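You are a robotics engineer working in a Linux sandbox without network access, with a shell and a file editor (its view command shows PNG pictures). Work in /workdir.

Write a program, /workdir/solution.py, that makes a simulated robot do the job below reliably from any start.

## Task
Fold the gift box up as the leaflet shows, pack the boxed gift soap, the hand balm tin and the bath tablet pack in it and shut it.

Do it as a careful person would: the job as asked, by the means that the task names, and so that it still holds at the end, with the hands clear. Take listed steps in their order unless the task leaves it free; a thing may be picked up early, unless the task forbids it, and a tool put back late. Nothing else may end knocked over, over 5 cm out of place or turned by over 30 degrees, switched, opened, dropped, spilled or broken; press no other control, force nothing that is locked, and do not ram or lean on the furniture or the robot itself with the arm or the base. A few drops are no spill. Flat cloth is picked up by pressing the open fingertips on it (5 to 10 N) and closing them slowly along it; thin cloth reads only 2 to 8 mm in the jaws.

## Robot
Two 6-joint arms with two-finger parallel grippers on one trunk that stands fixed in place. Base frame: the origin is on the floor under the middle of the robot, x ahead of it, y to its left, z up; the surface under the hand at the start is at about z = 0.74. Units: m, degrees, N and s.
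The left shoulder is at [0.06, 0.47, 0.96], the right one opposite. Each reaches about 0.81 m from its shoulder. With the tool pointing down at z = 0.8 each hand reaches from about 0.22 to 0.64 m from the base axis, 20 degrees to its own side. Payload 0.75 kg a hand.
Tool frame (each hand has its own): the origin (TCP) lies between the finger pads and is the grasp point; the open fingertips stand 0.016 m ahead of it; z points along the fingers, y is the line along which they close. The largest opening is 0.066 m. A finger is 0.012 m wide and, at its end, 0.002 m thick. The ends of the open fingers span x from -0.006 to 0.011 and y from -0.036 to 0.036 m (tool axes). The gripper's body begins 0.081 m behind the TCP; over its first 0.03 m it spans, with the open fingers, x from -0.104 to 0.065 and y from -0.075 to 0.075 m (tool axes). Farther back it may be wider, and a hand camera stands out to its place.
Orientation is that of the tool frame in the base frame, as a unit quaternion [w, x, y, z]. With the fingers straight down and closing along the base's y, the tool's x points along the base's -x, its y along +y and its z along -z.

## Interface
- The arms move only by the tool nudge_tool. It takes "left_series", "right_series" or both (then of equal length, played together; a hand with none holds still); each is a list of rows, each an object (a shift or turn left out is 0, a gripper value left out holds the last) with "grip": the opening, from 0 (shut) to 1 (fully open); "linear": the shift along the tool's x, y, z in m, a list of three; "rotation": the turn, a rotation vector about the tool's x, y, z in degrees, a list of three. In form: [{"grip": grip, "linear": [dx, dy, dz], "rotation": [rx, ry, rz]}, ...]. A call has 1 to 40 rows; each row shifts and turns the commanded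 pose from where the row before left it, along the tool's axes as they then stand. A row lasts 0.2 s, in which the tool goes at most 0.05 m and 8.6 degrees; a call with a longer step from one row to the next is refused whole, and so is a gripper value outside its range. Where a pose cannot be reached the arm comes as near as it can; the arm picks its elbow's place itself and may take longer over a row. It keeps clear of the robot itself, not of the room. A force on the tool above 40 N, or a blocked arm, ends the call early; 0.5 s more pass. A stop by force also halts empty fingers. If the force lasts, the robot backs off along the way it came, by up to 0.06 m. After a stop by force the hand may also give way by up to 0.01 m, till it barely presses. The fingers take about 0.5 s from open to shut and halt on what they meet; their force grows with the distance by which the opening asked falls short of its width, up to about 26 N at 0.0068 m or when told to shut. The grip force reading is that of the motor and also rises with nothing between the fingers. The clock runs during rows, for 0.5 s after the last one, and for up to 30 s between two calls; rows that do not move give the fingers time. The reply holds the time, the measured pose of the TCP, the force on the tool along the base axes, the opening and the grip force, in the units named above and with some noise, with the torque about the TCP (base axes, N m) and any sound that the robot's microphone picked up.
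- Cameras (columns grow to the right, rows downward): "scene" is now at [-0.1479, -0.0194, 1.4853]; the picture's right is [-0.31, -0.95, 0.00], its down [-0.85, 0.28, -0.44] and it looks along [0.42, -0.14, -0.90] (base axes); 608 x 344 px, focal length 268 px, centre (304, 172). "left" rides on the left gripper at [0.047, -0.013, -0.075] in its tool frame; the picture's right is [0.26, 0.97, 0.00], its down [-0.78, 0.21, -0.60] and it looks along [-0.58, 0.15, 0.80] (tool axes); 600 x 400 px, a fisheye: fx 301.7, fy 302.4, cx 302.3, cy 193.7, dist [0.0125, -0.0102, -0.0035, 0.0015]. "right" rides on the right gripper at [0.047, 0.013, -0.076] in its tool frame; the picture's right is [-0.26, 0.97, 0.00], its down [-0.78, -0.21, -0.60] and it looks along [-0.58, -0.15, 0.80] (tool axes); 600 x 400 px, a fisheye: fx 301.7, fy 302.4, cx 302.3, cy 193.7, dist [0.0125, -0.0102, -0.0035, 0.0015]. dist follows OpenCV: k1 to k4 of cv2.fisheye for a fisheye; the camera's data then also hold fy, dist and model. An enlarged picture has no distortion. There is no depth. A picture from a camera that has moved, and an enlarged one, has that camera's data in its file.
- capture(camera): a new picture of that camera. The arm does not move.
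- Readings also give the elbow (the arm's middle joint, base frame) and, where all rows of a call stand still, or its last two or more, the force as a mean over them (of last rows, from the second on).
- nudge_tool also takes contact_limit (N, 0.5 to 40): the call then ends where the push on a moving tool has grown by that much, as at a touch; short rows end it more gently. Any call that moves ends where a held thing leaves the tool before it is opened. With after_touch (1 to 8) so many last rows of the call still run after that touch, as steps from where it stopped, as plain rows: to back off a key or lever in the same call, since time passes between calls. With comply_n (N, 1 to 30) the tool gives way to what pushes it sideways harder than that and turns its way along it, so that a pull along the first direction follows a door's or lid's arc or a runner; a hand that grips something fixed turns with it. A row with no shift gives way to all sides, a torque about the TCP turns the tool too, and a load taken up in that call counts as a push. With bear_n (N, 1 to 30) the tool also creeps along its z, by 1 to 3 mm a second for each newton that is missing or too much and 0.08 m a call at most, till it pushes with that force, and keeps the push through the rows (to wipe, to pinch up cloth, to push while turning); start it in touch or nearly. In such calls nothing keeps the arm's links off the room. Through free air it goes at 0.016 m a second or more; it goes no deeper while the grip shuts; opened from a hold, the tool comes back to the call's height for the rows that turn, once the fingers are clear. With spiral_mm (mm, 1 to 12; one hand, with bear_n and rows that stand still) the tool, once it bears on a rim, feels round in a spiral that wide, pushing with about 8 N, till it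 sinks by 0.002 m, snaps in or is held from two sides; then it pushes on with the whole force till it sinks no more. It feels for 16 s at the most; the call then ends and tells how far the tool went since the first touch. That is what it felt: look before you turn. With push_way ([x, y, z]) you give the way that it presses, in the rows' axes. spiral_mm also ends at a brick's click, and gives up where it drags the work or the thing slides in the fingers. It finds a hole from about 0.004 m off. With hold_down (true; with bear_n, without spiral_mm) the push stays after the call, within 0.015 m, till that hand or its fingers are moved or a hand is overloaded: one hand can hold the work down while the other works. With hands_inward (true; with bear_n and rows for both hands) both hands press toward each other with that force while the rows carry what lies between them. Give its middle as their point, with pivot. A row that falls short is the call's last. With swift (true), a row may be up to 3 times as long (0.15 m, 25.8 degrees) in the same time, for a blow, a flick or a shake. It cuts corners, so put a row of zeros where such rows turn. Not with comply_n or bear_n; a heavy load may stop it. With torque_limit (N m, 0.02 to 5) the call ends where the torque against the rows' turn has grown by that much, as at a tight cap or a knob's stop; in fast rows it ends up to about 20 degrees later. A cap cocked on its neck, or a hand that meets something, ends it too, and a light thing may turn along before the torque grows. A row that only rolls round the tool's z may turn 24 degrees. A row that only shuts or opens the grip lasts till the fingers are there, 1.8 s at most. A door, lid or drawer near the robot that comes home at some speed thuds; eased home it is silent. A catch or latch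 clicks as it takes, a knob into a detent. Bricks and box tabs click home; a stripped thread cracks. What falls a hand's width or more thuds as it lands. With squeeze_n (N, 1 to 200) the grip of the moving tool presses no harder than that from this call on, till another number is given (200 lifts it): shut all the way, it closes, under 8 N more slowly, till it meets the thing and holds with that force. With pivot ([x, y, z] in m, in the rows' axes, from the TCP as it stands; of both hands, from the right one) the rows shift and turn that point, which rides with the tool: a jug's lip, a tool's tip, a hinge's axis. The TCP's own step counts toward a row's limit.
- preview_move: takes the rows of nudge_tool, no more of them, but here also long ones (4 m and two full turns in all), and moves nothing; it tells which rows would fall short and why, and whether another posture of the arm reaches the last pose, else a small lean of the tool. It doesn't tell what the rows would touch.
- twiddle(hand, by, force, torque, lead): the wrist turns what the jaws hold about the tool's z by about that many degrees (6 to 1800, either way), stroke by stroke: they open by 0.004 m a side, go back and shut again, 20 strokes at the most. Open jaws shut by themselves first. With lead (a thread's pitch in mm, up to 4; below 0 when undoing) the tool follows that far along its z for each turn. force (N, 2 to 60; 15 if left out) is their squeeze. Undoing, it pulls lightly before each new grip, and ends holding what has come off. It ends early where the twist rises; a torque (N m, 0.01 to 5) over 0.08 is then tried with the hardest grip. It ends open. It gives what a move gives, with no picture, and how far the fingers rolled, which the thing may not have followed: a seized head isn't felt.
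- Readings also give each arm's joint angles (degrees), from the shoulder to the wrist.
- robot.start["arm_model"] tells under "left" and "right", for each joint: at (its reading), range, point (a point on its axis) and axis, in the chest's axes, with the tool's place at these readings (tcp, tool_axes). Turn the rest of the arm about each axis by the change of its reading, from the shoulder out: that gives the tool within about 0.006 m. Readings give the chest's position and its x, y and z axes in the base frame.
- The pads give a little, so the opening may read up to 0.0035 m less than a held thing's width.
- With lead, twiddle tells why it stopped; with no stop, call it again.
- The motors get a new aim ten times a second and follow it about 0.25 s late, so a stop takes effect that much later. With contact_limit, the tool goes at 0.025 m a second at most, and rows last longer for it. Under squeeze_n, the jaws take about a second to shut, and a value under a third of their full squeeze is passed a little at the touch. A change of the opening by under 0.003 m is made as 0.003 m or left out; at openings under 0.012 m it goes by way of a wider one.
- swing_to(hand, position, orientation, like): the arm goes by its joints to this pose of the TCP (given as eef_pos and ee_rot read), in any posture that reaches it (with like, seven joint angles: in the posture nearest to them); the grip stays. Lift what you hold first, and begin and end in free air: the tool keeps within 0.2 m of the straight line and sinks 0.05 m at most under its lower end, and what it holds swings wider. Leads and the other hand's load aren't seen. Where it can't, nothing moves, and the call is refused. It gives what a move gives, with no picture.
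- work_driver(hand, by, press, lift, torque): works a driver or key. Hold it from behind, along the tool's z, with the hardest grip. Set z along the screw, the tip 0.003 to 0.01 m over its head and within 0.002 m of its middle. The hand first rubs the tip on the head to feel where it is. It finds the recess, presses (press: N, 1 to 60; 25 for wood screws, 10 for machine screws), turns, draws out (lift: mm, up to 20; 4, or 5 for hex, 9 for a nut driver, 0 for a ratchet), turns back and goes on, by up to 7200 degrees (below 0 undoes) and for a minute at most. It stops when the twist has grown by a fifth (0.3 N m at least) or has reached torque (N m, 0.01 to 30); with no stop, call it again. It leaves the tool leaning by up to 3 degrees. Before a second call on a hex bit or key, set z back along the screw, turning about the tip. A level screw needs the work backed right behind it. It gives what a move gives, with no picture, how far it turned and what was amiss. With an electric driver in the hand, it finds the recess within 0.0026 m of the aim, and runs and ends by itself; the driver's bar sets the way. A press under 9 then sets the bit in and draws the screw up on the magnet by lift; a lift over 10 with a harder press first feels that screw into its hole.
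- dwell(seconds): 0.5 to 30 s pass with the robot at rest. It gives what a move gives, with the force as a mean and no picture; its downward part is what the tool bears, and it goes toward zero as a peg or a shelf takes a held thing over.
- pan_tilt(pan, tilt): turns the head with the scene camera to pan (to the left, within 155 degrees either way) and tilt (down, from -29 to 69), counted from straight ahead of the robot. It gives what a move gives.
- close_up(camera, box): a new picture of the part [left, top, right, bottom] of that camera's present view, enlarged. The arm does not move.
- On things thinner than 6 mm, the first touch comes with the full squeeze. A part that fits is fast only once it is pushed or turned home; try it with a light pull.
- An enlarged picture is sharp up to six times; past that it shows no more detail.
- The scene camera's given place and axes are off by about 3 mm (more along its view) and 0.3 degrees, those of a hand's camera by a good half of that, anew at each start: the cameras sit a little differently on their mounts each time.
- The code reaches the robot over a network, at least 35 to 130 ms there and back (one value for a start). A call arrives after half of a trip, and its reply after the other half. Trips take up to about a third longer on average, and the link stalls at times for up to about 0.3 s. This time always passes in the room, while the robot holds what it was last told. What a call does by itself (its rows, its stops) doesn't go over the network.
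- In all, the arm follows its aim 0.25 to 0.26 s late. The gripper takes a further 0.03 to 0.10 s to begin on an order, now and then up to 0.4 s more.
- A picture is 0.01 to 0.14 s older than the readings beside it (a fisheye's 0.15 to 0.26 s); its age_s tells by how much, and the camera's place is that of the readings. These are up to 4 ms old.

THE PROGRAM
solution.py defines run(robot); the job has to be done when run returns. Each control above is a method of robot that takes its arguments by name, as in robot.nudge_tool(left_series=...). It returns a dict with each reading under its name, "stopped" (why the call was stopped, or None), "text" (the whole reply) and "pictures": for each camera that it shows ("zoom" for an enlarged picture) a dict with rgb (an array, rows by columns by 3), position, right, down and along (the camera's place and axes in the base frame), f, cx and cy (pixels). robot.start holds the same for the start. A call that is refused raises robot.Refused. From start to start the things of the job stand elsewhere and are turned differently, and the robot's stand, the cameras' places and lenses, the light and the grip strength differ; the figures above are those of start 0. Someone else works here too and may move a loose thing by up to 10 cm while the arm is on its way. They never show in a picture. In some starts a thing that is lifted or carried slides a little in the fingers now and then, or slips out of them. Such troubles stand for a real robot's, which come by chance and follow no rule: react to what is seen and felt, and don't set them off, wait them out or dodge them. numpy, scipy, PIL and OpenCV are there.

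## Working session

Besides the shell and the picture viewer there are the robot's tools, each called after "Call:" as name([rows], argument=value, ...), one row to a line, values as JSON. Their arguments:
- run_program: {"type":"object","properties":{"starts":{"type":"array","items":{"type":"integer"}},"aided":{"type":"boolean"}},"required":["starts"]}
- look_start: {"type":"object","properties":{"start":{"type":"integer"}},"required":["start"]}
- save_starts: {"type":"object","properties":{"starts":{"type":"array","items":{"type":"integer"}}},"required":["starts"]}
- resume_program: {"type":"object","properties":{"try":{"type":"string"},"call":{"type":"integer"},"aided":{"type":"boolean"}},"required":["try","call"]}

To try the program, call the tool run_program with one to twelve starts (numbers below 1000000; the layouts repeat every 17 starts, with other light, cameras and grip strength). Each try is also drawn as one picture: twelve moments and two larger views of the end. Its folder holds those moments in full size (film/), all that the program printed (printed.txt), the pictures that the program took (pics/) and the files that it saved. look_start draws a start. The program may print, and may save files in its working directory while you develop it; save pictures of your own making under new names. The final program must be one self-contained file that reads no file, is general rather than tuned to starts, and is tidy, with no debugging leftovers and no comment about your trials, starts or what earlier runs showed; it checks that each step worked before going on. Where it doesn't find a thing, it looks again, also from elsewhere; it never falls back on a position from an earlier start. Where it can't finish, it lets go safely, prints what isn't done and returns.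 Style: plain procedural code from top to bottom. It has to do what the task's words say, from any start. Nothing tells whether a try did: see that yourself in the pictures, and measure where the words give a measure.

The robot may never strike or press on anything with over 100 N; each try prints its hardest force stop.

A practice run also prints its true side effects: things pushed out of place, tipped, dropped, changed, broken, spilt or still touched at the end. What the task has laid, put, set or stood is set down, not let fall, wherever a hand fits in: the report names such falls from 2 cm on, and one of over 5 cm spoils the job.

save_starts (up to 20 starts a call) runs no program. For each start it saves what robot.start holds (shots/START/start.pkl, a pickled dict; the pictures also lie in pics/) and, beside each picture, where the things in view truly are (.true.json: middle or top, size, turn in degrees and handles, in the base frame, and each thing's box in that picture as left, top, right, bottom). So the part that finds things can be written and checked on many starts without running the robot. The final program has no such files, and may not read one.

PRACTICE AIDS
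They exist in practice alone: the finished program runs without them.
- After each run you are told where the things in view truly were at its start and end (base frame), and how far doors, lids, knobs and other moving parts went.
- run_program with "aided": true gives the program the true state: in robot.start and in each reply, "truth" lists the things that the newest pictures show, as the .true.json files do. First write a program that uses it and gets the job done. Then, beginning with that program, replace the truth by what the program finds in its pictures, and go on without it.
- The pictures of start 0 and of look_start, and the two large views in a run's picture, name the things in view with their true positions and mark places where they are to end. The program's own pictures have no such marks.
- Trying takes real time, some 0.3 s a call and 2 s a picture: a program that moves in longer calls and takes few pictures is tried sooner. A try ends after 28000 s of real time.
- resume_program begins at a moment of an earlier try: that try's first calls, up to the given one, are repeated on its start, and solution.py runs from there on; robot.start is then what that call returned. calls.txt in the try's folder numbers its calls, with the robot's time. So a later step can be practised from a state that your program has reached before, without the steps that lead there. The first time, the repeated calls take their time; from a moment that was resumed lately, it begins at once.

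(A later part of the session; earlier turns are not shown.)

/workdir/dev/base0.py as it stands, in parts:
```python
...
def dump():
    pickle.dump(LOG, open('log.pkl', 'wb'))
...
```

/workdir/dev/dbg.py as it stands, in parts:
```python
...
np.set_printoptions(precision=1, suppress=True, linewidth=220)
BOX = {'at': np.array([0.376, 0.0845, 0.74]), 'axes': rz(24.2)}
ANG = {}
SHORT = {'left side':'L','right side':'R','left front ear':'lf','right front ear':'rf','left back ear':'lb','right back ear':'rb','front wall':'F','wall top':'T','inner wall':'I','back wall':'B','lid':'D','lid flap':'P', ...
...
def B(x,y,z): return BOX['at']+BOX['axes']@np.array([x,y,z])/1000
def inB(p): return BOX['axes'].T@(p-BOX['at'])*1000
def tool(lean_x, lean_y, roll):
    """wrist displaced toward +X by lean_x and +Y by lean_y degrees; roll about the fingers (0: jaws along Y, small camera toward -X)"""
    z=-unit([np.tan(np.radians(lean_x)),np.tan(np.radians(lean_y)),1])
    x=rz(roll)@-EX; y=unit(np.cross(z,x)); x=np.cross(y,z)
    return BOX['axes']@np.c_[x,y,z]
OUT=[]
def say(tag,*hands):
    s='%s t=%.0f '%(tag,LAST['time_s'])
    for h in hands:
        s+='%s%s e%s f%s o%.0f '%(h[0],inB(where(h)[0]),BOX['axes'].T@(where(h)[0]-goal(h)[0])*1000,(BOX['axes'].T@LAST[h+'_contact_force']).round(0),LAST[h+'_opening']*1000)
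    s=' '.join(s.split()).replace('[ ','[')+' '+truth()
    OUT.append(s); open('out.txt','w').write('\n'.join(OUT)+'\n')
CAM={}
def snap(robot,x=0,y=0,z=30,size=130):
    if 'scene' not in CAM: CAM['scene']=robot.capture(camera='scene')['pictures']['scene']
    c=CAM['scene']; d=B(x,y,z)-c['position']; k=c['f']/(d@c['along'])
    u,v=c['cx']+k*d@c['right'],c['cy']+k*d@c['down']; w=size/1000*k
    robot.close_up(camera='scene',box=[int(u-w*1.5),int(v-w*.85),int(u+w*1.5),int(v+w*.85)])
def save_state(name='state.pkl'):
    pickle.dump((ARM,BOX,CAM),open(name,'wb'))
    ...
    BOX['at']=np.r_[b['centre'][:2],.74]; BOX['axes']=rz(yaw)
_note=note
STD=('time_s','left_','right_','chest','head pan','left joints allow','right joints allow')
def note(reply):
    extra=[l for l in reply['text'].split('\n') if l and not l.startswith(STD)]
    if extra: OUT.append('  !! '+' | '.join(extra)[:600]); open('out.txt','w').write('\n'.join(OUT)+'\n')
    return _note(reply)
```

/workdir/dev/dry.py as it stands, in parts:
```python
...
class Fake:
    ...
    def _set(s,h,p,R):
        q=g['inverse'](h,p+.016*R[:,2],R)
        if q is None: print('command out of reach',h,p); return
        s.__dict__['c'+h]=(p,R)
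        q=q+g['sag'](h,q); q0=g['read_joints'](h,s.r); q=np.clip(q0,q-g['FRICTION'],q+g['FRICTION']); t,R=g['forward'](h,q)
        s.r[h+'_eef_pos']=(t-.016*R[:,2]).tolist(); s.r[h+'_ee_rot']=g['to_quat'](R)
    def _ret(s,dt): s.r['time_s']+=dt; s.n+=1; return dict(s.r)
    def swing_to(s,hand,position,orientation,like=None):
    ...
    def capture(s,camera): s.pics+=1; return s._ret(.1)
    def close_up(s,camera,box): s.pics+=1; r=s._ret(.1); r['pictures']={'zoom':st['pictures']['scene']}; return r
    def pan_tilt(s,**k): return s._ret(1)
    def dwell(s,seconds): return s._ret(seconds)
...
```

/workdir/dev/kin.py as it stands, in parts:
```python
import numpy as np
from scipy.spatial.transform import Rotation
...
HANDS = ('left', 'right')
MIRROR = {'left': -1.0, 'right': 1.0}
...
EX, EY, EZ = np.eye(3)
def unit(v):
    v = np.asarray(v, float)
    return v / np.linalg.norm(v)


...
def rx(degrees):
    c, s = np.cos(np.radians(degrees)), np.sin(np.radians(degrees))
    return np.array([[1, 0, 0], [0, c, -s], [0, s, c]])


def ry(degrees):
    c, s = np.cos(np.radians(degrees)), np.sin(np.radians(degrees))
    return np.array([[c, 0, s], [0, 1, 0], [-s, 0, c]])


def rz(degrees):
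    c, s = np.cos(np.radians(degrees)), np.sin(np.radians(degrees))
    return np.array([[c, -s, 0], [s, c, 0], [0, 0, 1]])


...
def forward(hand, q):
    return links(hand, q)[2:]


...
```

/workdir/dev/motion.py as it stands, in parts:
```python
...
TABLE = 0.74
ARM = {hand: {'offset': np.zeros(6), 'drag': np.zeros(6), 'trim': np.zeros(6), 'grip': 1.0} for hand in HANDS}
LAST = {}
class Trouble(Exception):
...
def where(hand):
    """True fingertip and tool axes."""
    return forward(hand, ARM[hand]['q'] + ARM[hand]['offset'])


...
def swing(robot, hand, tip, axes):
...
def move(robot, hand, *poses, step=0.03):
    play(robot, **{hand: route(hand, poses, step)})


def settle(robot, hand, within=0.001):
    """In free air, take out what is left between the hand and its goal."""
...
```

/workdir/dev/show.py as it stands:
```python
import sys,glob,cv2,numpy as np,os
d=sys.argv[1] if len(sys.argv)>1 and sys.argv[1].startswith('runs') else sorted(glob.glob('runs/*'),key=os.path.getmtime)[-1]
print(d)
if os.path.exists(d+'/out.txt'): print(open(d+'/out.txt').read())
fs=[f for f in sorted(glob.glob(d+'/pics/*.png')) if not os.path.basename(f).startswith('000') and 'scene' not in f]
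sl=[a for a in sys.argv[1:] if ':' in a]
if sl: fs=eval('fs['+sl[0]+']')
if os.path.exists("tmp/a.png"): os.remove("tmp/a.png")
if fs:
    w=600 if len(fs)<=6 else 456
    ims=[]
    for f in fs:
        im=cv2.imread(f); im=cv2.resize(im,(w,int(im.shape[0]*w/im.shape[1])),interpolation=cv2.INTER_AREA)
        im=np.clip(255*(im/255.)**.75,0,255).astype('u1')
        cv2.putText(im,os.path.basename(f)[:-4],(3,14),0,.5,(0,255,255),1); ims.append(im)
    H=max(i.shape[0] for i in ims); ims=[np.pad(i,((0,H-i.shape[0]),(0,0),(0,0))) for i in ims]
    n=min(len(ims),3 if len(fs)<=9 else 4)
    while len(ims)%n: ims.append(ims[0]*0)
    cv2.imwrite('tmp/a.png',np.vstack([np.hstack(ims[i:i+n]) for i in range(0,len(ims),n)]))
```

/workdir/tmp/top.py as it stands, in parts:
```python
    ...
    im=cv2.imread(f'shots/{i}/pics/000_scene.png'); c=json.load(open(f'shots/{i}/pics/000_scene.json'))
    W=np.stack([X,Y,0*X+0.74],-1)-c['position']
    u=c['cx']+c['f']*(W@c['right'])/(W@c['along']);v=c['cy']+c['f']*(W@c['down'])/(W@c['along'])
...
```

View /workdir/tmp/a.png

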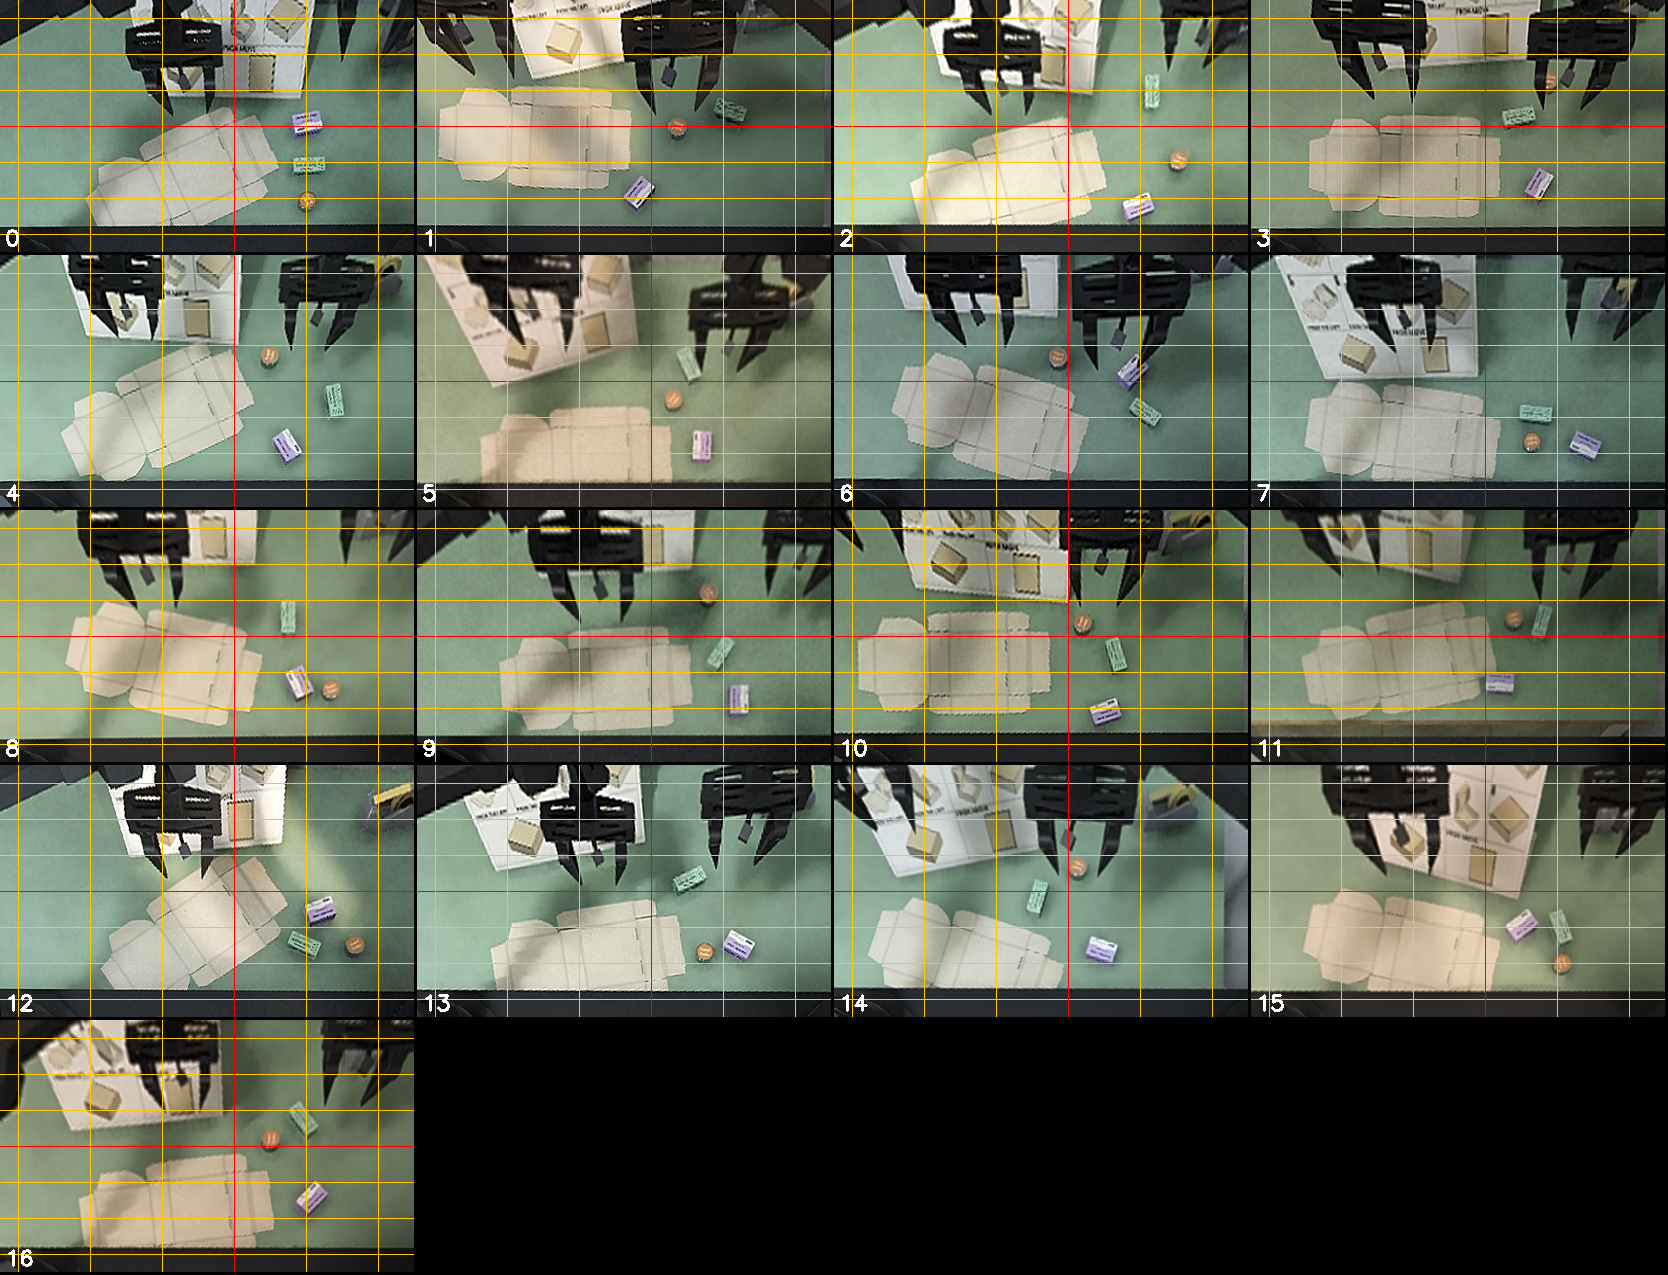

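```bash
cd /workdir; cat > dev/model.py <<'E'


# ---------------------------------------------------------------- the blank
# Box frame: origin under the middle of the floor, x to the right side, y to the lid. Sizes in mm, on the flat blank.
CARD = 3.0


def mirrored(points):
    return [(-x, y) for x, y in reversed(points)]


def both_halves(points):
    return points + mirrored(points)


def blank_panels():
    """name: (parent, hinge point, hinge axis, outline); a positive turn about the axis folds the panel up."""
    panels = {
        'floor': (None, (0, 0), (1, 0), both_halves([(86.5, -81.6), (86.5, 81.6)])),
        'front': ('floor', (0, -81.6), (-1, 0), both_halves([(87.5, -134.6), (87.5, -81.6)])),
        'top': ('front', (0, -134.6), (-1, 0), both_halves([(84, -141.3), (84, -134.6)])),
        'inner': ('top', (0, -141.3), (-1, 0), both_halves([(29, -192), (32, -195), (63, -195), (66, -192),
                                                            (81, -192), (84, -141.3)])),
        'back': ('floor', (0, 81.6), (1, 0), both_halves([(86.5, 81.6), (86.5, 134.5)])),
        'lid': ('back', (0, 134.5), (1, 0), both_halves([(82.3, 134.5), (82.3, 288)])),
        'flap': ('lid', (0, 288), (1, 0), both_halves([(77.5, 288), (65.7, 333)]))}
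    side = [(86.5, -78.5), (139.3, -78.5), (139.3, 78.5), (86.5, 78.5)]
    ear = [(90, 78.5), (137.6, 78.5), (137.6, 118), (128, 138.3), (90, 138.3)]
    wing = [(82.3, 141.5), (92, 143.5), (101.5, 149), (110, 158), (118.5, 172), (126.7, 190.5), (126.7, 264),
            (82.3, 281)]
    for name, s, flip in (('right', 1, list), ('left', -1, mirrored)):
        panels[name] = ('floor', (86.5 * s, 0), (0, -s), flip(side))
        panels[name + ' back ear'] = (name, (0, 78.2), (1, 0), flip(ear))
        panels[name + ' front ear'] = (name, (0, -78.2), (-1, 0), flip([(x, -y) for x, y in reversed(ear)]))
        panels[name + ' wing'] = ('lid', (82.1 * s, 0), (0, -s), flip(wing))
    return panels


PANELS = blank_panels()
BOX = {'x': 0.0, 'y': 0.0, 'yaw': 0.0, **{name: 0.0 for name in PANELS if name != 'floor'}}


def panel_frames(box):
    """name: (turn, shift) that take flat blank coordinates (mm, z from the card's middle) to the base frame (m)."""
    frames = {'floor': (rz(box['yaw']) / 1000, np.array([box['x'], box['y'], TABLE + CARD / 2000]))}
    for name, (parent, point, axis, _) in PANELS.items():
        if parent:
            spin, shift = frames[parent]
            fold = rx(axis[0] * box[name]) if axis[0] else ry(axis[1] * box[name])
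            point = np.array([*point, 0.0])
            frames[name] = (spin @ fold, shift + spin @ (point - fold @ point))
    return frames


def at(x, y, z):
    """A point given in mm in the box frame, in the base frame."""
    return np.array([BOX['x'], BOX['y'], TABLE]) + rz(BOX['yaw']) @ np.array([x, y, z]) / 1000


def in_box(point):
    return rz(-BOX['yaw']) @ (point - at(0, 0, 0)) * 1000


def blank_mask(scale, yaw, size):
    """The flat blank seen from above, in a square picture around the floor's middle."""
    mask = np.zeros((size, size), np.uint8)
    for _, _, _, outline in PANELS.values():
        points = np.array(outline) @ rz(yaw)[:2, :2].T / 1000 * scale + (size - 1) / 2
        cv2.fillPoly(mask, [np.round(points * 16).astype(np.int32)], 1, shift=4)
    return mask


def blank_rim():
    """Points along the flat blank's outer edge, with their outward directions."""
    mask = cv2.morphologyEx(blank_mask(1000, 0, 801), cv2.MORPH_CLOSE, np.ones((7, 7), np.uint8))
    points, outward = [], []
    for _, _, _, outline in PANELS.values():
        for a, b in zip(np.array(outline, float), np.roll(np.array(outline, float), -1, 0)):
            count = int(np.linalg.norm(b - a) / 6)
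            normal = unit([(b - a)[1], -(b - a)[0]])
            for k in range(count):
                point = a + (b - a) * (k + 0.5) / count
                if not any(mask[tuple(np.round(point + normal * d + 400).astype(int)[::-1])] for d in (3, 8)):
                    points.append([*point, CARD / 2])
                    outward.append([*normal, 0])
    return np.array(points), np.array(outward)
E
cat > dev/vision.py <<'E'


# ---------------------------------------------------------------- cameras
MOUNT = {camera: np.zeros(6) for camera in HANDS + ('scene',)}    # mm and degrees, in the camera's own axes


def make_view(picture, camera):
    u, _, vt = np.linalg.svd(np.c_[picture['right'], picture['down'], picture['along']])
    rgb = cv2.GaussianBlur(picture['rgb'].astype(np.float32), (0, 0), 0.8) + 4
    log = np.log(rgb)
    return dict(picture, camera=camera, axes=u @ vt, q=ARM[camera]['q'] if camera in HANDS else None,
                light=log.mean(2), green=log[..., 1] - 0.6 * log[..., 0] - 0.4 * log[..., 2],
                warm=log[..., 0] - log[..., 2])


def look(robot, camera):
    if camera in HANDS:
        note(robot.dwell(seconds=0.5))
    return make_view(robot.capture(camera=camera)['pictures'][camera], camera)


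def camera_pose(view, offset=None, mount=None):
    """Where the camera truly was."""
    camera, place, axes = view['camera'], view['position'], view['axes']
    mount = MOUNT[camera] if mount is None else mount
    place, axes = place + axes @ mount[:3] / 1000, axes @ rx(mount[3]) @ ry(mount[4]) @ rz(mount[5])
    if camera in HANDS:
        read_tip, read_axes = forward(camera, view['q'])
        tip, true_axes = forward(camera, view['q'] + (ARM[camera]['offset'] if offset is None else offset))
        error = true_axes @ read_axes.T
        place, axes = tip + error @ (place - read_tip), error @ axes
    return place, axes


def project(view, points, pose=None):
    place, axes = pose or camera_pose(view)
    d = (points - place) @ axes
    if view.get('model') == 'fisheye':
        r = np.hypot(d[..., 0], d[..., 1]) + 1e-9
        t = np.arctan2(r, d[..., 2])
        scale = t * np.polyval([*view['dist'][::-1], 1], np.minimum(t, 1.4) ** 2) / r
    else:
        scale = 1 / np.maximum(d[..., 2], 1e-3)
    return np.stack([view['cx'] - 0.5 + view['f'] * d[..., 0] * scale,
                     view['cy'] - 0.5 + view.get('fy', view['f']) * d[..., 1] * scale], -1)


def sample(image, pixels):
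    pixels = np.clip(pixels, -10, 5000).astype(np.float32)
    return cv2.remap(image, pixels[..., 0], pixels[..., 1], cv2.INTER_LINEAR, borderValue=float('nan'))


def zoom(robot, view, points, margin=6):
    """An enlarged scene picture that holds these points."""
    pixels = project(view, np.array(points))
    height, width = view['light'].shape
    low = np.clip(pixels.min(0) - margin, 0, [width - 20, height - 20])
    high = np.clip(pixels.max(0) + margin, low + 20, [width, height])
    reply = robot.close_up(camera='scene', box=[int(v) for v in (*low, *high)])
    return make_view(reply['pictures']['zoom'], 'scene')


GRID = 0.002
GRID_X, GRID_Y = np.meshgrid(np.arange(-0.1, 0.95, GRID), np.arange(-0.75, 0.95, GRID))


def from_above(view, height):
    """The view's light, green and warm maps laid on a level plane."""
    pixels = project(view, np.dstack([GRID_X, GRID_Y, np.full_like(GRID_X, height)]))
    return [sample(view[name], pixels) for name in ('light', 'green', 'warm')]


def table_colour(light, green):
    """The table's typical lightness and greenness."""
    near = (GRID_X > 0.25) & (GRID_X < 0.6) & (np.abs(GRID_Y) < 0.5) & (light > np.log(45))
    table = near & (green > np.percentile(green[near], 25) + 0.06)
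    return np.median(light[table]), np.median(green[table])


def find_blank(view):
    """Match the blank's outline, card within and table around; returns how well it fits (0 to 1)."""
    light, green, _ = from_above(view, TABLE + CARD / 1000)
    table_light, table_green = table_colour(light, green)
    seen = light > table_light - 0.8
    card = np.where(seen, np.clip((table_green - 0.09 - green) / 0.04, -1, 1), 0).astype(np.float32)[::2, ::2]
    best = (-1,)
    for yaw in range(-180, 180, 3):
        mask = blank_mask(0.5 / GRID, yaw, 181)
        kernel = np.ones((9, 9), np.uint8)
        inner, outer = mask - cv2.erode(mask, kernel), cv2.dilate(mask, kernel) - mask
        pattern = (0.3 * mask / mask.sum() + 0.2 * inner / inner.sum() - 0.5 * outer / outer.sum()).astype(np.float32)
        _, score, _, (i, j) = cv2.minMaxLoc(cv2.matchTemplate(card, pattern, cv2.TM_CCORR))
        best = max(best, (score, GRID_X[0, 2 * (i + 90)], GRID_Y[2 * (j + 90), 0], yaw))
    BOX.update(x=best[1], y=best[2], yaw=float(best[3]))
    return best[0]


# ---------------------------------------------------------------- calibration on the flat blank
RIM, RIM_OUT = blank_rim()
OFFSET_SPREAD = np.array([1.0, 1.0, 1.2, 2.5, 2.5, 3.0])
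MOUNT_SPREAD = {'left': np.repeat([1.5, 0.2], 3), 'right': np.repeat([1.5, 0.2], 3),
                'scene': np.array([3, 3, 6, 0.3, 0.3, 0.3])}


def rim_points(x, y, yaw, points):
    return points @ rz(yaw).T / 1000 + [x, y, TABLE + CARD / 2000]


def match_rim(view, place, reach):
    """For each rim point, the nearest card-to-table edge across it: (indices, pixels, directions)."""
    pose = camera_pose(view)
    pixels, ahead, beside = (project(view, rim_points(*place, RIM + d), pose)
                             for d in (0, RIM_OUT, np.cross(RIM_OUT, EZ)))
    along = (beside - pixels) / (np.linalg.norm(beside - pixels, axis=1, keepdims=True) + 1e-9)
    across = along[:, ::-1] * [1, -1]
    across *= np.sign(np.sum(across * (ahead - pixels), 1, keepdims=True))
    steps = np.arange(-reach - 4, reach + 4.1, 0.5)
    ray = pixels[:, None] + across[:, None] * steps[:, None]
    light, green = sample(view['light'], ray), sample(view['green'], ray)
    with np.errstate(invalid='ignore'):
        rise = green[:, 16:] - green[:, :-16]
        good = (rise > 0.07) & (light[:, :-16] > np.log(60)) & (light[:, 16:] > np.log(35))
        good &= light[:, :-16] > light[:, 16:] - 0.05
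    drop = np.exp(light[:, 6:-10]) - np.exp(light[:, 10:-6])
    score = np.where(good, rise if reach > 6 else drop, 0)
    peak = np.clip(score.argmax(1), 1, score.shape[1] - 2)
    rows = np.arange(len(peak))
    before, top, after = (score[rows, peak + d] for d in (-1, 0, 1))
    fine = np.clip((after - before) / np.maximum(2 * (2 * top - before - after), 1e-6), -0.5, 0.5)
    found = np.flatnonzero((top > 0) & (before > 0) & (after > 0))
    return found, (pixels + across * (steps[8:-8][peak] + 0.5 * fine)[:, None])[found], across[found]


def least_misfit(misfit, start, spread, centre, softness):
    """Robust Gauss-Newton fit of values that are known beforehand to within their spread of the centre."""
    x = np.array(start, float)
    for _ in range(3):
        r = misfit(x)
        slope = np.stack([(misfit(x + 1e-3 * spread * e) - r) / 1e-3 for e in np.eye(len(x))], 1)
        for _ in range(3):
            weight = 1 / (softness ** 2 + r ** 2)
            normal = slope.T @ (slope * weight[:, None]) + np.eye(len(x))
            step = np.linalg.solve(normal, -slope.T @ (weight * r) - (x - centre) / spread)
            x, r = x + step * spread, r + slope @ step
    return x, r, np.sqrt(np.diag(np.linalg.inv(normal))) * spread


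def calibrate(views, reaches):
    """Fit the blank's place, the joints' zero errors and the cameras' seats to the views; returns matches per view."""
    cameras = list(MOUNT)

    def unpack(x):
        return x[:3], {c: x[3 + 6 * i:9 + 6 * i] for i, c in enumerate(cameras)}, {'left': x[21:27], 'right': x[27:]}

    def misfit(x):
        place, mounts, offsets = unpack(x)
        parts = []
        for view, (found, pixels, across) in zip(views, matches):
            pose = camera_pose(view, offsets.get(view['camera']), mounts[view['camera']])
            parts.append(np.sum((project(view, rim_points(*place, RIM[found]), pose) - pixels) * across, 1))
        return np.concatenate(parts)

    spread = np.concatenate([[0.05, 0.05, 10], *(MOUNT_SPREAD[c] for c in cameras), OFFSET_SPREAD, OFFSET_SPREAD])
    for reach in reaches:
        place = [BOX['x'], BOX['y'], BOX['yaw']]
        matches = [match_rim(view, place, view.pop('reach', 4) if reach == 0 else reach) for view in views]
        x = np.concatenate([place, *MOUNT.values(), *(ARM[hand]['offset'] for hand in HANDS)])
        x, r, _ = least_misfit(misfit, x, spread, np.r_[place, np.zeros(30)], max(2.0, reach / 3))
        place, mounts, offsets = unpack(x)
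        BOX.update(x=place[0], y=place[1], yaw=place[2])
        MOUNT.update(mounts)
        for hand in HANDS:
            ARM[hand]['offset'] = offsets[hand]
    ends = np.cumsum([len(found) for found, _, _ in matches])[:-1]
    return [int(np.sum(np.abs(part) < 1.5)) for part in np.split(r, ends)], np.split(r, ends)
E
sed -i 's/^import numpy as np$/import cv2\nimport numpy as np/' dev/kin.py
cat > tmp/t.py <<'E'
exec(''.join(open('dev/%s.py'%n).read() for n in ('kin','motion','model','vision')))
import pickle,time,json
np.set_printoptions(precision=2,suppress=True,linewidth=200)
print(len(RIM))
for i in range(17):
    s=pickle.load(open(f'shots/{i}/start.pkl','rb')); note(s)
    t0=time.time(); v=make_view(s['pictures']['scene'],'scene'); sc=find_blank(v)
    T=[t for t in json.load(open(f'shots/{i}/pics/000_scene.true.json'))['things'] if t['name']=='gift box'][0]
    l,g,w=from_above(v,.743)
    print(i,round(sc,2),np.array([BOX['x']-T['centre'][0],BOX['y']-T['centre'][1]])*1000,BOX['yaw']-T['yaw'],round(time.time()-t0,2),np.array(table_colour(l,g)),
      np.array([np.nanmedian(sample(v[n],project(v,rim_points(BOX['x'],BOX['y'],BOX['yaw'],RIM*.6))[None])) for n in('light','green','warm')]))
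L=pickle.load(open('runs/005_start0/log.pkl','rb'))
views=[]
for a,b in zip(L,L[1:]):
    if b['tag'].startswith('cap'):
        note(a); views.append(make_view(b['pictures'][b['tag'][3:]],b['tag'][3:]))
s=pickle.load(open(f'shots/0/start.pkl','rb')); v=make_view(s['pictures']['scene'],'scene')
for sub in (views,views[::3],views[1::3],views[2::3]):
    find_blank(v)
    for h in HANDS: ARM[h]['offset']=np.zeros(6)
    for c in MOUNT: MOUNT[c]=np.zeros(6)
    t0=time.time(); calibrate([v],[6,3]); n,r=calibrate([v]+sub,[40,25,12,5,3,3]); print(time.time()-t0,n,np.array([np.median(abs(x)) for x in r]))
    print(BOX['x'],BOX['y'],BOX['yaw'],MOUNT,[ARM[h]['offset'] for h in HANDS])
    print([in_box(forward(h,np.array([50,35,85,10,60,0])+ARM[h]['offset'])[0]) for h in HANDS])
E
python3 tmp/t.py
```

```text
242
0 0.74 [-4. -3.] 0.0 0.43 [4.78 0.19] [5.21 0.03 0.05]
1 0.84 [-2. -3.] -1.0 0.36 [4.6  0.17] [5.23 0.01 0.19]
2 0.72 [ 2. -4.] 1.0 0.37 [5.   0.16] [5.41 0.02 0.14]
3 0.88 [-5.  3.] 1.0 0.39 [4.66 0.16] [5.04 0.02 0.21]
4 0.83 [ 1. -8.] 0.0 0.36 [4.91 0.18] [5.28 0.04 0.08]
5 0.55 [-4.  3.] 1.0 0.37 [4.88 0.13] [ 5.24 -0.01  0.26]
6 0.85 [2. 2.] -1.0 0.37 [4.68 0.17] [5.07 0.02 0.04]
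7 0.69 [-4. -2.] -1.0 0.35 [4.68 0.19] [5.13 0.03 0.06]
8 0.87 [-2.  4.] 2.0 0.36 [4.9  0.15] [5.21 0.02 0.22]
9 0.88 [0. 2.] 0.0 0.37 [4.81 0.17] [5.16 0.04 0.15]
10 0.88 [6. 0.] -1.0 0.36 [4.68 0.2 ] [5.09 0.04 0.17]
11 0.75 [ 0. -4.] 1.0 0.36 [4.47 0.21] [5.02 0.05 0.17]
12 0.75 [ 1. -5.] -2.0 0.36 [4.89 0.17] [5.27 0.03 0.12]
13 0.64 [-2.  0.] 0.0 0.37 [4.94 0.18] [5.29 0.03 0.11]
14 0.62 [ 5. -2.] 0.0 0.37 [4.89 0.18] [5.2  0.03 0.06]
15 0.72 [ 0. -2.] 0.0 0.38 [4.77 0.13] [ 5.21 -0.    0.26]
16 0.67 [ -3. -11.] -1.0 0.37 [4.71 0.15] [5.15 0.   0.26]
1.921215534210205 [175, 66, 116, 66, 83, 135, 67, 131, 107, 134, 118, 95, 125, 136, 124, 126, 122, 125, 133, 123, 92, 143, 97, 104, 91] [0.18 0.18 0.18 0.19 0.21 0.25 0.11 0.23 0.17 0.14 0.23 0.31 0.21 0.16 0.22 0.14 0.22 0.21 0.23 0.24 0.31 0.16 0.13 0.16 0.21]
0.37779699342831313 0.0809045222256063 23.500613978764783 {'left': array([ 0.54, -0.74,  1.05,  0.02, -0.1 , -0.08]), 'right': array([-0.06, -1.37, -3.28, -0.07,  0.16,  0.09]), 'scene': array([ 1.05, -0.61, -1.41,  0.01,  0.05,  0.61])} [array([-0.2 , -0.03, -0.04,  2.45, -1.43, -1.1 ]), array([-1.13,  0.14, -0.35,  1.28,  2.06, -4.47])]
[array([-33.92,   4.19,  69.85]), array([ -96.49, -140.6 ,   69.3 ])]
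0.6862819194793701 [175, 66, 83, 131, 119, 136, 122, 124, 96] [0.17 0.24 0.19 0.22 0.22 0.16 0.23 0.18 0.14]
0.377677542134484 0.08143980463926691 23.564487620213605 {'left': array([ 0.4 , -0.06,  1.01,  0.05, -0.09, -0.07]), 'right': array([ 0.03, -0.89, -3.04, -0.04,  0.12,  0.07]), 'scene': array([ 0.91, -0.55, -1.45,  0.01,  0.03,  0.57])} [array([-0.2 ,  0.01, -0.04,  2.42, -1.43, -0.99]), array([-1.08,  0.17, -0.37,  1.29,  2.05, -4.4 ])]
[array([-34.03,   3.83,  69.48]), array([ -96.86, -140.54,   69.18])]
0.6824886798858643 [175, 115, 135, 107, 95, 124, 124, 92, 105] [0.15 0.17 0.22 0.17 0.21 0.18 0.28 0.15 0.16]
0.37702679095699676 0.08209073764064695 23.802528099055294 {'left': array([ 0.41, -0.87,  0.46,  0.04, -0.15, -0.12]), 'right': array([ 0.06, -1.18, -2.38,  0.14,  0.15,  0.08]), 'scene': array([ 0.81, -0.35, -1.78,  0.01,  0.02,  0.45])} [array([-0.32, -0.22,  0.35,  2.59, -1.53, -1.01]), array([-1.03, -0.03, -0.12,  1.31,  1.77, -4.68])]
[array([-33.51,   4.53,  69.79]), array([ -97.34, -140.68,   69.66])]
0.6863398551940918 [175, 66, 67, 134, 124, 131, 133, 143, 90] [0.17 0.2  0.18 0.13 0.2  0.2  0.2  0.18 0.28]
0.3780145647415323 0.08175881767371773 23.5839447172557 {'left': array([ 0.39, -0.27,  0.44,  0.01, -0.11, -0.09]), 'right': array([ 0.08, -1.34, -2.38,  0.04,  0.17,  0.1 ]), 'scene': array([ 0.78, -0.63, -1.32,  0.02,  0.01,  0.56])} [array([-0.24, -0.03,  0.12,  2.44, -1.6 , -1.08]), array([-1.1 ,  0.06, -0.34,  1.22,  2.  , -4.55])]
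[array([-34.14,   4.  ,  69.11]), array([ -96.93, -140.97,   69.9 ])]
```

```bash
cd /workdir; cat > dev/setup.py <<'E'


# ---------------------------------------------------------------- getting ready
def posture(lean_x, lean_y, roll, yaw=0.0):
    """Tool axes: the wrist leans toward +x and +y by these degrees; at roll 0 the jaws close along y."""
    z = -unit([np.tan(np.radians(lean_x)), np.tan(np.radians(lean_y)), 1])
    y = unit(np.cross(z, rz(roll) @ -EX))
    return rz(yaw) @ np.c_[np.cross(y, z), y, z]


PARK = {hand: (np.array([0.29, -0.45 * MIRROR[hand], 0.98]), posture(0, 0, 0)) for hand in HANDS}


def survey(robot):
    for hand in HANDS:
        swing(robot, hand, *PARK[hand])
    note(robot.pan_tilt(pan=8, tilt=52))
    scene = look(robot, 'scene')
    if find_blank(scene) < 0.4:
        raise Trouble('the flat gift box is not in sight')
    views = [zoom(robot, scene, rim_points(BOX['x'], BOX['y'], BOX['yaw'], RIM))]
    calibrate(views, [25, 12, 5, 3])
    y = BOX['y']
    stations = {'left': [(0.33, y + 0.15, 0.92, -10, 25, -100), (0.34, y - 0.02, 0.90, 0, 25, 0),
                         (0.35, y - 0.02, 0.92, 0, 0, 80), (0.33, y + 0.08, 0.87, 10, 10, -50)],
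                'right': [(0.33, min(y - 0.12, 0.06), 0.92, -15, -30, 100), (0.33, min(y - 0.1, 0.03), 0.92, -10, -20, 10),
                          (0.33, min(y - 0.1, -0.02), 0.90, 0, -5, 60), (0.34, min(y - 0.04, 0.09), 0.88, -20, -35, 45)]}
    for hand in HANDS:
        for *tip, lean_x, lean_y, roll in stations[hand]:
            swing(robot, hand, np.array(tip), posture(lean_x, lean_y, roll))
            views.append(look(robot, hand))
        swing(robot, hand, *PARK[hand])
    return scene, views, calibrate(views, [40, 25, 12, 5, 3, 3])
E
python3 - <<'E'
s=open('/workdir/dev/dbg.py').read()
s=s.replace("BOX = {'at': np.array([0.376, 0.0845, 0.74]), 'axes': rz(24.2)}\n","")
a=s.index("def B(x"); b=s.index("OUT=[]")
s=s[:a]+"B=at; inB=in_box\ndef tool(a,b,c): return posture(a,b,c,BOX['yaw'])\n"+s[b:]
s=s.replace("BOX['axes'].T","rz(-BOX['yaw'])")
a=s.index("def save_state"); b=s.index("_note=note")
s=s[:a]+'''def log(*a):
    OUT.append(' '.join(str(x) for x in a)); open('out.txt','w').write('\\n'.join(OUT)+'\\n')
import base64
def save_state(name):
    cam={k:{a:b for a,b in v.items() if a not in('rgb','light','green','warm')} for k,v in CAM.items()}
    pickle.dump((ARM,BOX,MOUNT,cam,ANG,LAST['time_s']),open('state_%s.pkl'%name,'wb'))
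def load_state(robot):
    a,b,m,c,g,t=pickle.loads(base64.b64decode(STATE))
    ARM.update(a);BOX.update(b);MOUNT.update(m);CAM.update(c);ANG.update(g)
    if 'left_eef_pos' in robot.start and not DRY: note(robot.start)
    elif not DRY: note(robot.dwell(seconds=.5))
    else: robot.load(ARM); note(robot.dwell(seconds=.5))
import os
DRY=bool(os.environ.get('DRY'))
'''+s[b:]
open('/workdir/dev/dbg.py','w').write(s)
s=open('/workdir/dev/dry.py').read()
s=s.replace("g=runpy","os.environ['DRY']='1'\ng=runpy").replace("    def _ret(","""    def load(s,A):
        for h in A:
            p,R=A[h]['command']; s._set(h,p-.016*R[:,2],R)
    def _ret(""")
open('/workdir/dev/dry.py','w').write(s)
E
cat > mk <<'E'
#!/bin/bash
# mk EXP [RUN STATE]
cd /workdir; cat dev/kin.py dev/motion.py dev/model.py dev/vision.py dev/setup.py $(ls dev/track.py dev/folds.py 2>/dev/null) dev/dbg.py dev/$1.py > solution.py
if [ -n "$2" ]; then python3 - $2 $3 <<'P'
import sys,base64,pickle
b=open('runs/%s/state_%s.pkl'%tuple(sys.argv[1:3]),'rb').read()
open('solution.py','a').write('\nSTATE=%r\n'%base64.b64encode(b))
t=pickle.loads(b)[-1]
c=[l.split() for l in open('runs/%s/calls.txt'%sys.argv[1]) if l[0].isdigit()]
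print('resume',sys.argv[1],'call',[l[0] for l in c if abs(float(l[1])-t)<.06],t)
P
python3 dev/dry.py 2>&1 | tail -4; else python3 -m py_compile solution.py; fi
E
cat > dev/e1.py <<'E'
def run(robot):
    note(robot.start)
    scene,views,(n,r)=survey(robot)
    CAM['scene']=scene
    log(n,BOX['x'],BOX['y'],BOX['yaw'],[ARM[h]['offset'] for h in HANDS],MOUNT)
    save_state('cal')
E
./mk e1
```

```text
(no output)
```

Call:
run_program(starts=[9], aided=true)

```text
start 9: the program ran to its end; ended at 35 s after 31 calls; force stops 0; side effects: none; picture: runs/013_start9/film.png
truly, at the start (base frame, m): gift box middle [0.376, 0.08, 0.741], turned 3.0 degrees; boxed gift soap middle [0.308, -0.243, 0.751], turned 0.0 degrees; gift box inside top [0.376, 0.082, 0.743], turned 3.0 degrees; hand balm tin middle [0.596, -0.162, 0.75], turned -147.0 degrees; bath tablet pack middle [0.437, -0.194, 0.75], turned 147.0 degrees; gift box inner wall middle [0.386, -0.087, 0.741], turned to -0.0 degrees (shut 90.0, open 0.0); gift box left side middle [0.263, 0.073, 0.741], turned to -0.0 degrees (shut 90.0, open 0.0); gift box left front ear middle [0.27, -0.034, 0.741], turned to -0.0 degrees (shut 90.0, open 0.0); gift box wall top middle [0.384, -0.058, 0.741], turned to -0.0 degrees (shut 90.0, open 0.0); gift box left back ear middle [0.257, 0.181, 0.741], turned to 0.0 degrees (shut 90.0, open 0.0); gift box front wall middle [0.383, -0.028, 0.741], turned to -0.0 degrees (shut 90.0, open 0.0); gift box back wall middle [0.37, 0.188, 0.741], turned to -0.0 degrees (shut 90.0, open 0.0); gift box right front ear middle [0.495, -0.021, 0.741], turned to -0.0 degrees (shut 90.0, open 0.0); gift box right side middle [0.489, 0.087, 0.741], turned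 to -0.0 degrees (shut 90.0, open 0.0); gift box left lid wing middle [0.262, 0.288, 0.741], turned to 0.0 degrees (shut 90.0, open 0.0); gift box right back ear middle [0.483, 0.194, 0.741], turned to 0.0 degrees (shut 90.0, open 0.0)
truly, at the end (base frame, m): gift box middle [0.376, 0.08, 0.741], turned 3.0 degrees; boxed gift soap middle [0.308, -0.243, 0.751], turned 0.0 degrees; gift box inside top [0.376, 0.082, 0.743], turned 3.0 degrees; hand balm tin middle [0.596, -0.162, 0.75], turned -147.0 degrees; bath tablet pack middle [0.437, -0.194, 0.75], turned 147.0 degrees; gift box lid flap middle [0.358, 0.389, 0.741], turned to 0.0 degrees (shut 90.0, open 0.0); gift box left lid wing middle [0.262, 0.288, 0.741], turned to 0.0 degrees (shut 90.0, open 0.0); gift box lid middle [0.364, 0.291, 0.741], turned to 0.0 degrees (shut 90.0, open 0.0); gift box right lid wing middle [0.466, 0.3, 0.741], turned to 0.0 degrees (shut 90.0, open 0.0); gift box left back ear middle [0.257, 0.181, 0.741], turned to 0.0 degrees (shut 90.0, open 0.0); gift box back wall middle [0.37, 0.188, 0.741], turned to -0.0 degrees (shut 90.0, open 0.0); gift box right back ear middle [0.483, 0.194, 0.741], turned to 0.0 degrees (shut 90.0, open 0.0)
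truly, parts that move: gift box inner wall turns from 90 (shut) to 0 (open) degrees: -0 at the start, -0 to -0 on the way, -0 at the end; gift box left side turns from 90 (shut) to 0 (open) degrees: -0 at the start, -0 to -0 on the way, -0 at the end; gift box left front ear turns from 90 (shut) to 0 (open) degrees: -0 at the start, -0 to -0 on the way, -0 at the end; gift box wall top turns from 90 (shut) to 0 (open) degrees: -0 at the start, -0 to -0 on the way, -0 at the end; gift box left back ear turns from 90 (shut) to 0 (open) degrees: 0 at the start, 0 to 0 on the way, 0 at the end; gift box front wall turns from 90 (shut) to 0 (open) degrees: -0 at the start, -0 to -0 on the way, -0 at the end; gift box back wall turns from 90 (shut) to 0 (open) degrees: -0 at the start, -0 to -0 on the way, -0 at the end; gift box right front ear turns from 90 (shut) to 0 (open) degrees: -0 at the start, -0 to -0 on the way, -0 at the end
```

```bash
cd /workdir; python3 dev/show.py; tail -3 $(ls -dt runs/*|head -1)/calls.txt
```

```text
runs/013_start9
[242, 123, 98, 144, 103, 159, 123, 138, 120] 0.372753484411845 0.08029514179114575 3.1815911586287204 [array([ 0.2,  0.6, -0.5, -1.1,  1.5,  3.5]), array([-0. ,  0.2, -0.1, -0.6,  1.5,  3.9])] {'left': array([ 1.6,  0.2,  1.6, -0.2,  0.1,  0.1]), 'right': array([-0.2,  1.7, -3.2, -0.1, -0. ,  0. ]), 'scene': array([ 1.3,  1.8, -4.7, -0.1,  0.1,  0.2])}

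29 33.0 s dwell
30 33.0 s capture
31 35.0 s swing_to
```

```bash
cd /workdir; cat > dev/e2.py <<'E'
def run(robot):
    load_state(robot)
    Rr=tool(-10,-35,0); Rl=tool(0,20,-90)
    swing(robot,'right',B(0,-40,80),Rr)
    swing(robot,'left',B(-110,50,80),Rl)
    move(robot,'right',(B(0,-40,12),Rr,0))
    move(robot,'right',(B(0,-40,-2),Rr),step=.005); say('hold','right')
    def pad(x,z,R): 
        y=R[:,1]*np.sign(R[:,1]@EX); return (B(x,50,z+2)+y*.033,R)
    move(robot,'left',pad(-147,10,Rl)); settle(robot,'left'); say('above','left')
    move(robot,'left',pad(-147,-1,Rl),step=.004); say('down','left'); robot.capture(camera='left')
    for x,z in [(-141,-1),(-138,-1),(-135,-1),(-134,3),(-133,7),(-131,12),(-126,17),(-120,22),(-110,30),(-95,38),(-85,40)]:
        move(robot,'left',pad(x,z,Rl),step=.004); say('x%d z%d'%(x,z),'left')
        if z in (3,12,22,40): robot.capture(camera='left')
    move(robot,'left',pad(-135,45,Rl),step=.01); say('back','left')
    note(robot.dwell(seconds=3)); say('wait')
    robot.capture(camera='left')
E
./mk e2 013_start9 cal
```

```text
resume 013_start9 call ['31'] 35.0
dry ok: calls 26 pictures 6 time 26
```

Call:
resume_program(try="013_start9", call=31, aided=true)

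```text
start 9: the program ran to its end; ended at 61 s after 25 calls; force stops 0; side effects: gift is still touched; picture: runs/014_start9/film.png
truly, at the start (base frame, m): gift box middle [0.376, 0.08, 0.741], turned 3.0 degrees; boxed gift soap middle [0.308, -0.243, 0.751], turned 0.0 degrees; gift box inside top [0.376, 0.082, 0.743], turned 3.0 degrees; hand balm tin middle [0.596, -0.162, 0.75], turned -147.0 degrees; bath tablet pack middle [0.437, -0.194, 0.75], turned 147.0 degrees; gift box inner wall middle [0.386, -0.087, 0.741], turned to -0.0 degrees (shut 90.0, open 0.0); gift box left side middle [0.263, 0.073, 0.741], turned to -0.0 degrees (shut 90.0, open 0.0); gift box left front ear middle [0.27, -0.034, 0.741], turned to -0.0 degrees (shut 90.0, open 0.0); gift box wall top middle [0.384, -0.058, 0.741], turned to -0.0 degrees (shut 90.0, open 0.0); gift box left back ear middle [0.257, 0.181, 0.741], turned to 0.0 degrees (shut 90.0, open 0.0); gift box front wall middle [0.383, -0.028, 0.741], turned to -0.0 degrees (shut 90.0, open 0.0); gift box back wall middle [0.37, 0.188, 0.741], turned to -0.0 degrees (shut 90.0, open 0.0); gift box right front ear middle [0.495, -0.021, 0.741], turned to -0.0 degrees (shut 90.0, open 0.0); gift box right side middle [0.489, 0.087, 0.741], turned to -0.0 degrees (shut 90.0, open 0.0); gift box left lid wing middle [0.262, 0.288, 0.741], turned to 0.0 degrees (shut 90.0, open 0.0); gift box right back ear middle [0.483, 0.194, 0.741], turned to 0.0 degrees (shut 90.0, open 0.0)
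truly, at the end (base frame, m): gift box middle [0.38, 0.082, 0.741], turned 4.0 degrees; boxed gift soap middle [0.308, -0.243, 0.751], turned 0.0 degrees; gift box inside top [0.38, 0.083, 0.743], turned 4.0 degrees; hand balm tin middle [0.596, -0.162, 0.75], turned -147.0 degrees; bath tablet pack middle [0.437, -0.194, 0.75], turned 147.0 degrees; gift box front wall middle [0.387, -0.027, 0.742], turned to 0.0 degrees (shut 90.0, open 0.0); gift box left back ear middle [0.261, 0.182, 0.742], turned to 0.0 degrees (shut 90.0, open 0.0); gift box left side middle [0.267, 0.075, 0.742], turned to 0.0 degrees (shut 90.0, open 0.0); gift box wall top middle [0.389, -0.056, 0.742], turned to -0.0 degrees (shut 90.0, open 0.0); gift box inner wall middle [0.391, -0.086, 0.742], turned to -0.0 degrees (shut 90.0, open 0.0); gift box left front ear middle [0.274, -0.033, 0.742], turned to 0.0 degrees (shut 90.0, open 0.0); gift box right side middle [0.493, 0.088, 0.742], turned to 0.0 degrees (shut 90.0, open 0.0); gift box back wall middle [0.374, 0.19, 0.741], turned to 0.0 degrees (shut 90.0, open 0.0); gift box right front ear middle [0.5, -0.019, 0.742], turned to 0.0 degrees (shut 90.0, open 0.0); gift box left lid wing middle [0.265, 0.289, 0.742], turned to 0.0 degrees (shut 90.0, open 0.0); gift box right back ear middle [0.486, 0.196, 0.742], turned to 0.0 degrees (shut 90.0, open 0.0)
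truly, parts that move: gift box inner wall turns from 90 (shut) to 0 (open) degrees: -0 at the start, -0 to -0 on the way, -0 at the end; gift box left side turns from 90 (shut) to 0 (open) degrees: -0 at the start, -0 to -0 on the way, 0 at the end; gift box left front ear turns from 90 (shut) to 0 (open) degrees: -0 at the start, -0 to -0 on the way, 0 at the end; gift box wall top turns from 90 (shut) to 0 (open) degrees: -0 at the start, -0 to -0 on the way, -0 at the end; gift box left back ear turns from 90 (shut) to 0 (open) degrees: 0 at the start, 0 to 0 on the way, 0 at the end; gift box front wall turns from 90 (shut) to 0 (open) degrees: -0 at the start, -0 to -0 on the way, 0 at the end; gift box back wall turns from 90 (shut) to 0 (open) degrees: -0 at the start, -0 to -0 on the way, 0 at the end; gift box right front ear turns from 90 (shut) to 0 (open) degrees: -0 at the start, -0 to -0 on the way, 0 at the end
```

```bash
cd /workdir; python3 dev/show.py -6:
```

```text
runs/014_start9
hold t=41 r[-1.8 -35. 4.9] e[-1.8 5. 6.9] f[-5. -7. 8.] o0 box=[0.377, 0.082, 0.742] 3.0 0
above t=42 l[-114.6 50.1 11.7] e[-0.6 0.1 -0.3] f[2. 0. 3.] o66 box=[0.377, 0.082, 0.741] 3.0 0
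down t=44 l[-114.8 50. 5.4] e[-0.8 -0. 4.4] f[-6. 12. 19.] o65 
x-141 z-1 t=45 l[-110.1 46. 5.3] e[-2.1 -4. 4.3] f[-7. 7. 10.] o65 box=[0.379, 0.081, 0.741] 4.0 0
x-138 z-1 t=45 l[-108.1 45.2 5.8] e[-3.1 -4.8 4.8] f[-7. 6. 9.] o65 
x-135 z-1 t=46 l[-105.8 44.6 5.1] e[-3.8 -5.4 4.1] f[-7. 5. 8.] o65 box=[0.38, 0.081, 0.741] 4.0 0
x-134 z3 t=47 l[-100.1 49.1 6.2] e[0.9 -0.9 1.2] f[-1. 2. -5.] o66 box=[0.38, 0.082, 0.741] 4.0 0
x-133 z7 t=48 l[-98.7 49.1 9.7] e[1.3 -0.9 0.7] f[-1. -0. -4.] o66 
x-131 z12 t=49 l[-96.6 49.1 14.3] e[1.4 -0.9 0.3] f[-0. 0. -5.] o66 
x-126 z17 t=50 l[-91.6 48.9 19.9] e[1.4 -1.1 0.9] f[-1. -1. -4.] o66 
x-120 z22 t=51 l[-86.5 49.3 24.4] e[0.5 -0.7 0.4] f[-0. 0. -5.] o66 
x-110 z30 t=53 l[-76.4 48.2 31.8] e[0.6 -1.8 -0.2] f[-1. 0. -5.] o66 
x-95 z38 t=54 l[-61.2 48.2 39.9] e[0.8 -1.8 -0.1] f[-0. 0. -6.] o66 
x-85 z40 t=56 l[-51.5 48.4 42.7] e[0.5 -1.6 0.7] f[-4. 5. 2.] o66 
back t=58 l[-101.6 49.5 47. ] e[0.4 -0.5 0. ] f[4. -5. -4.] o66 
wait t=61 
```

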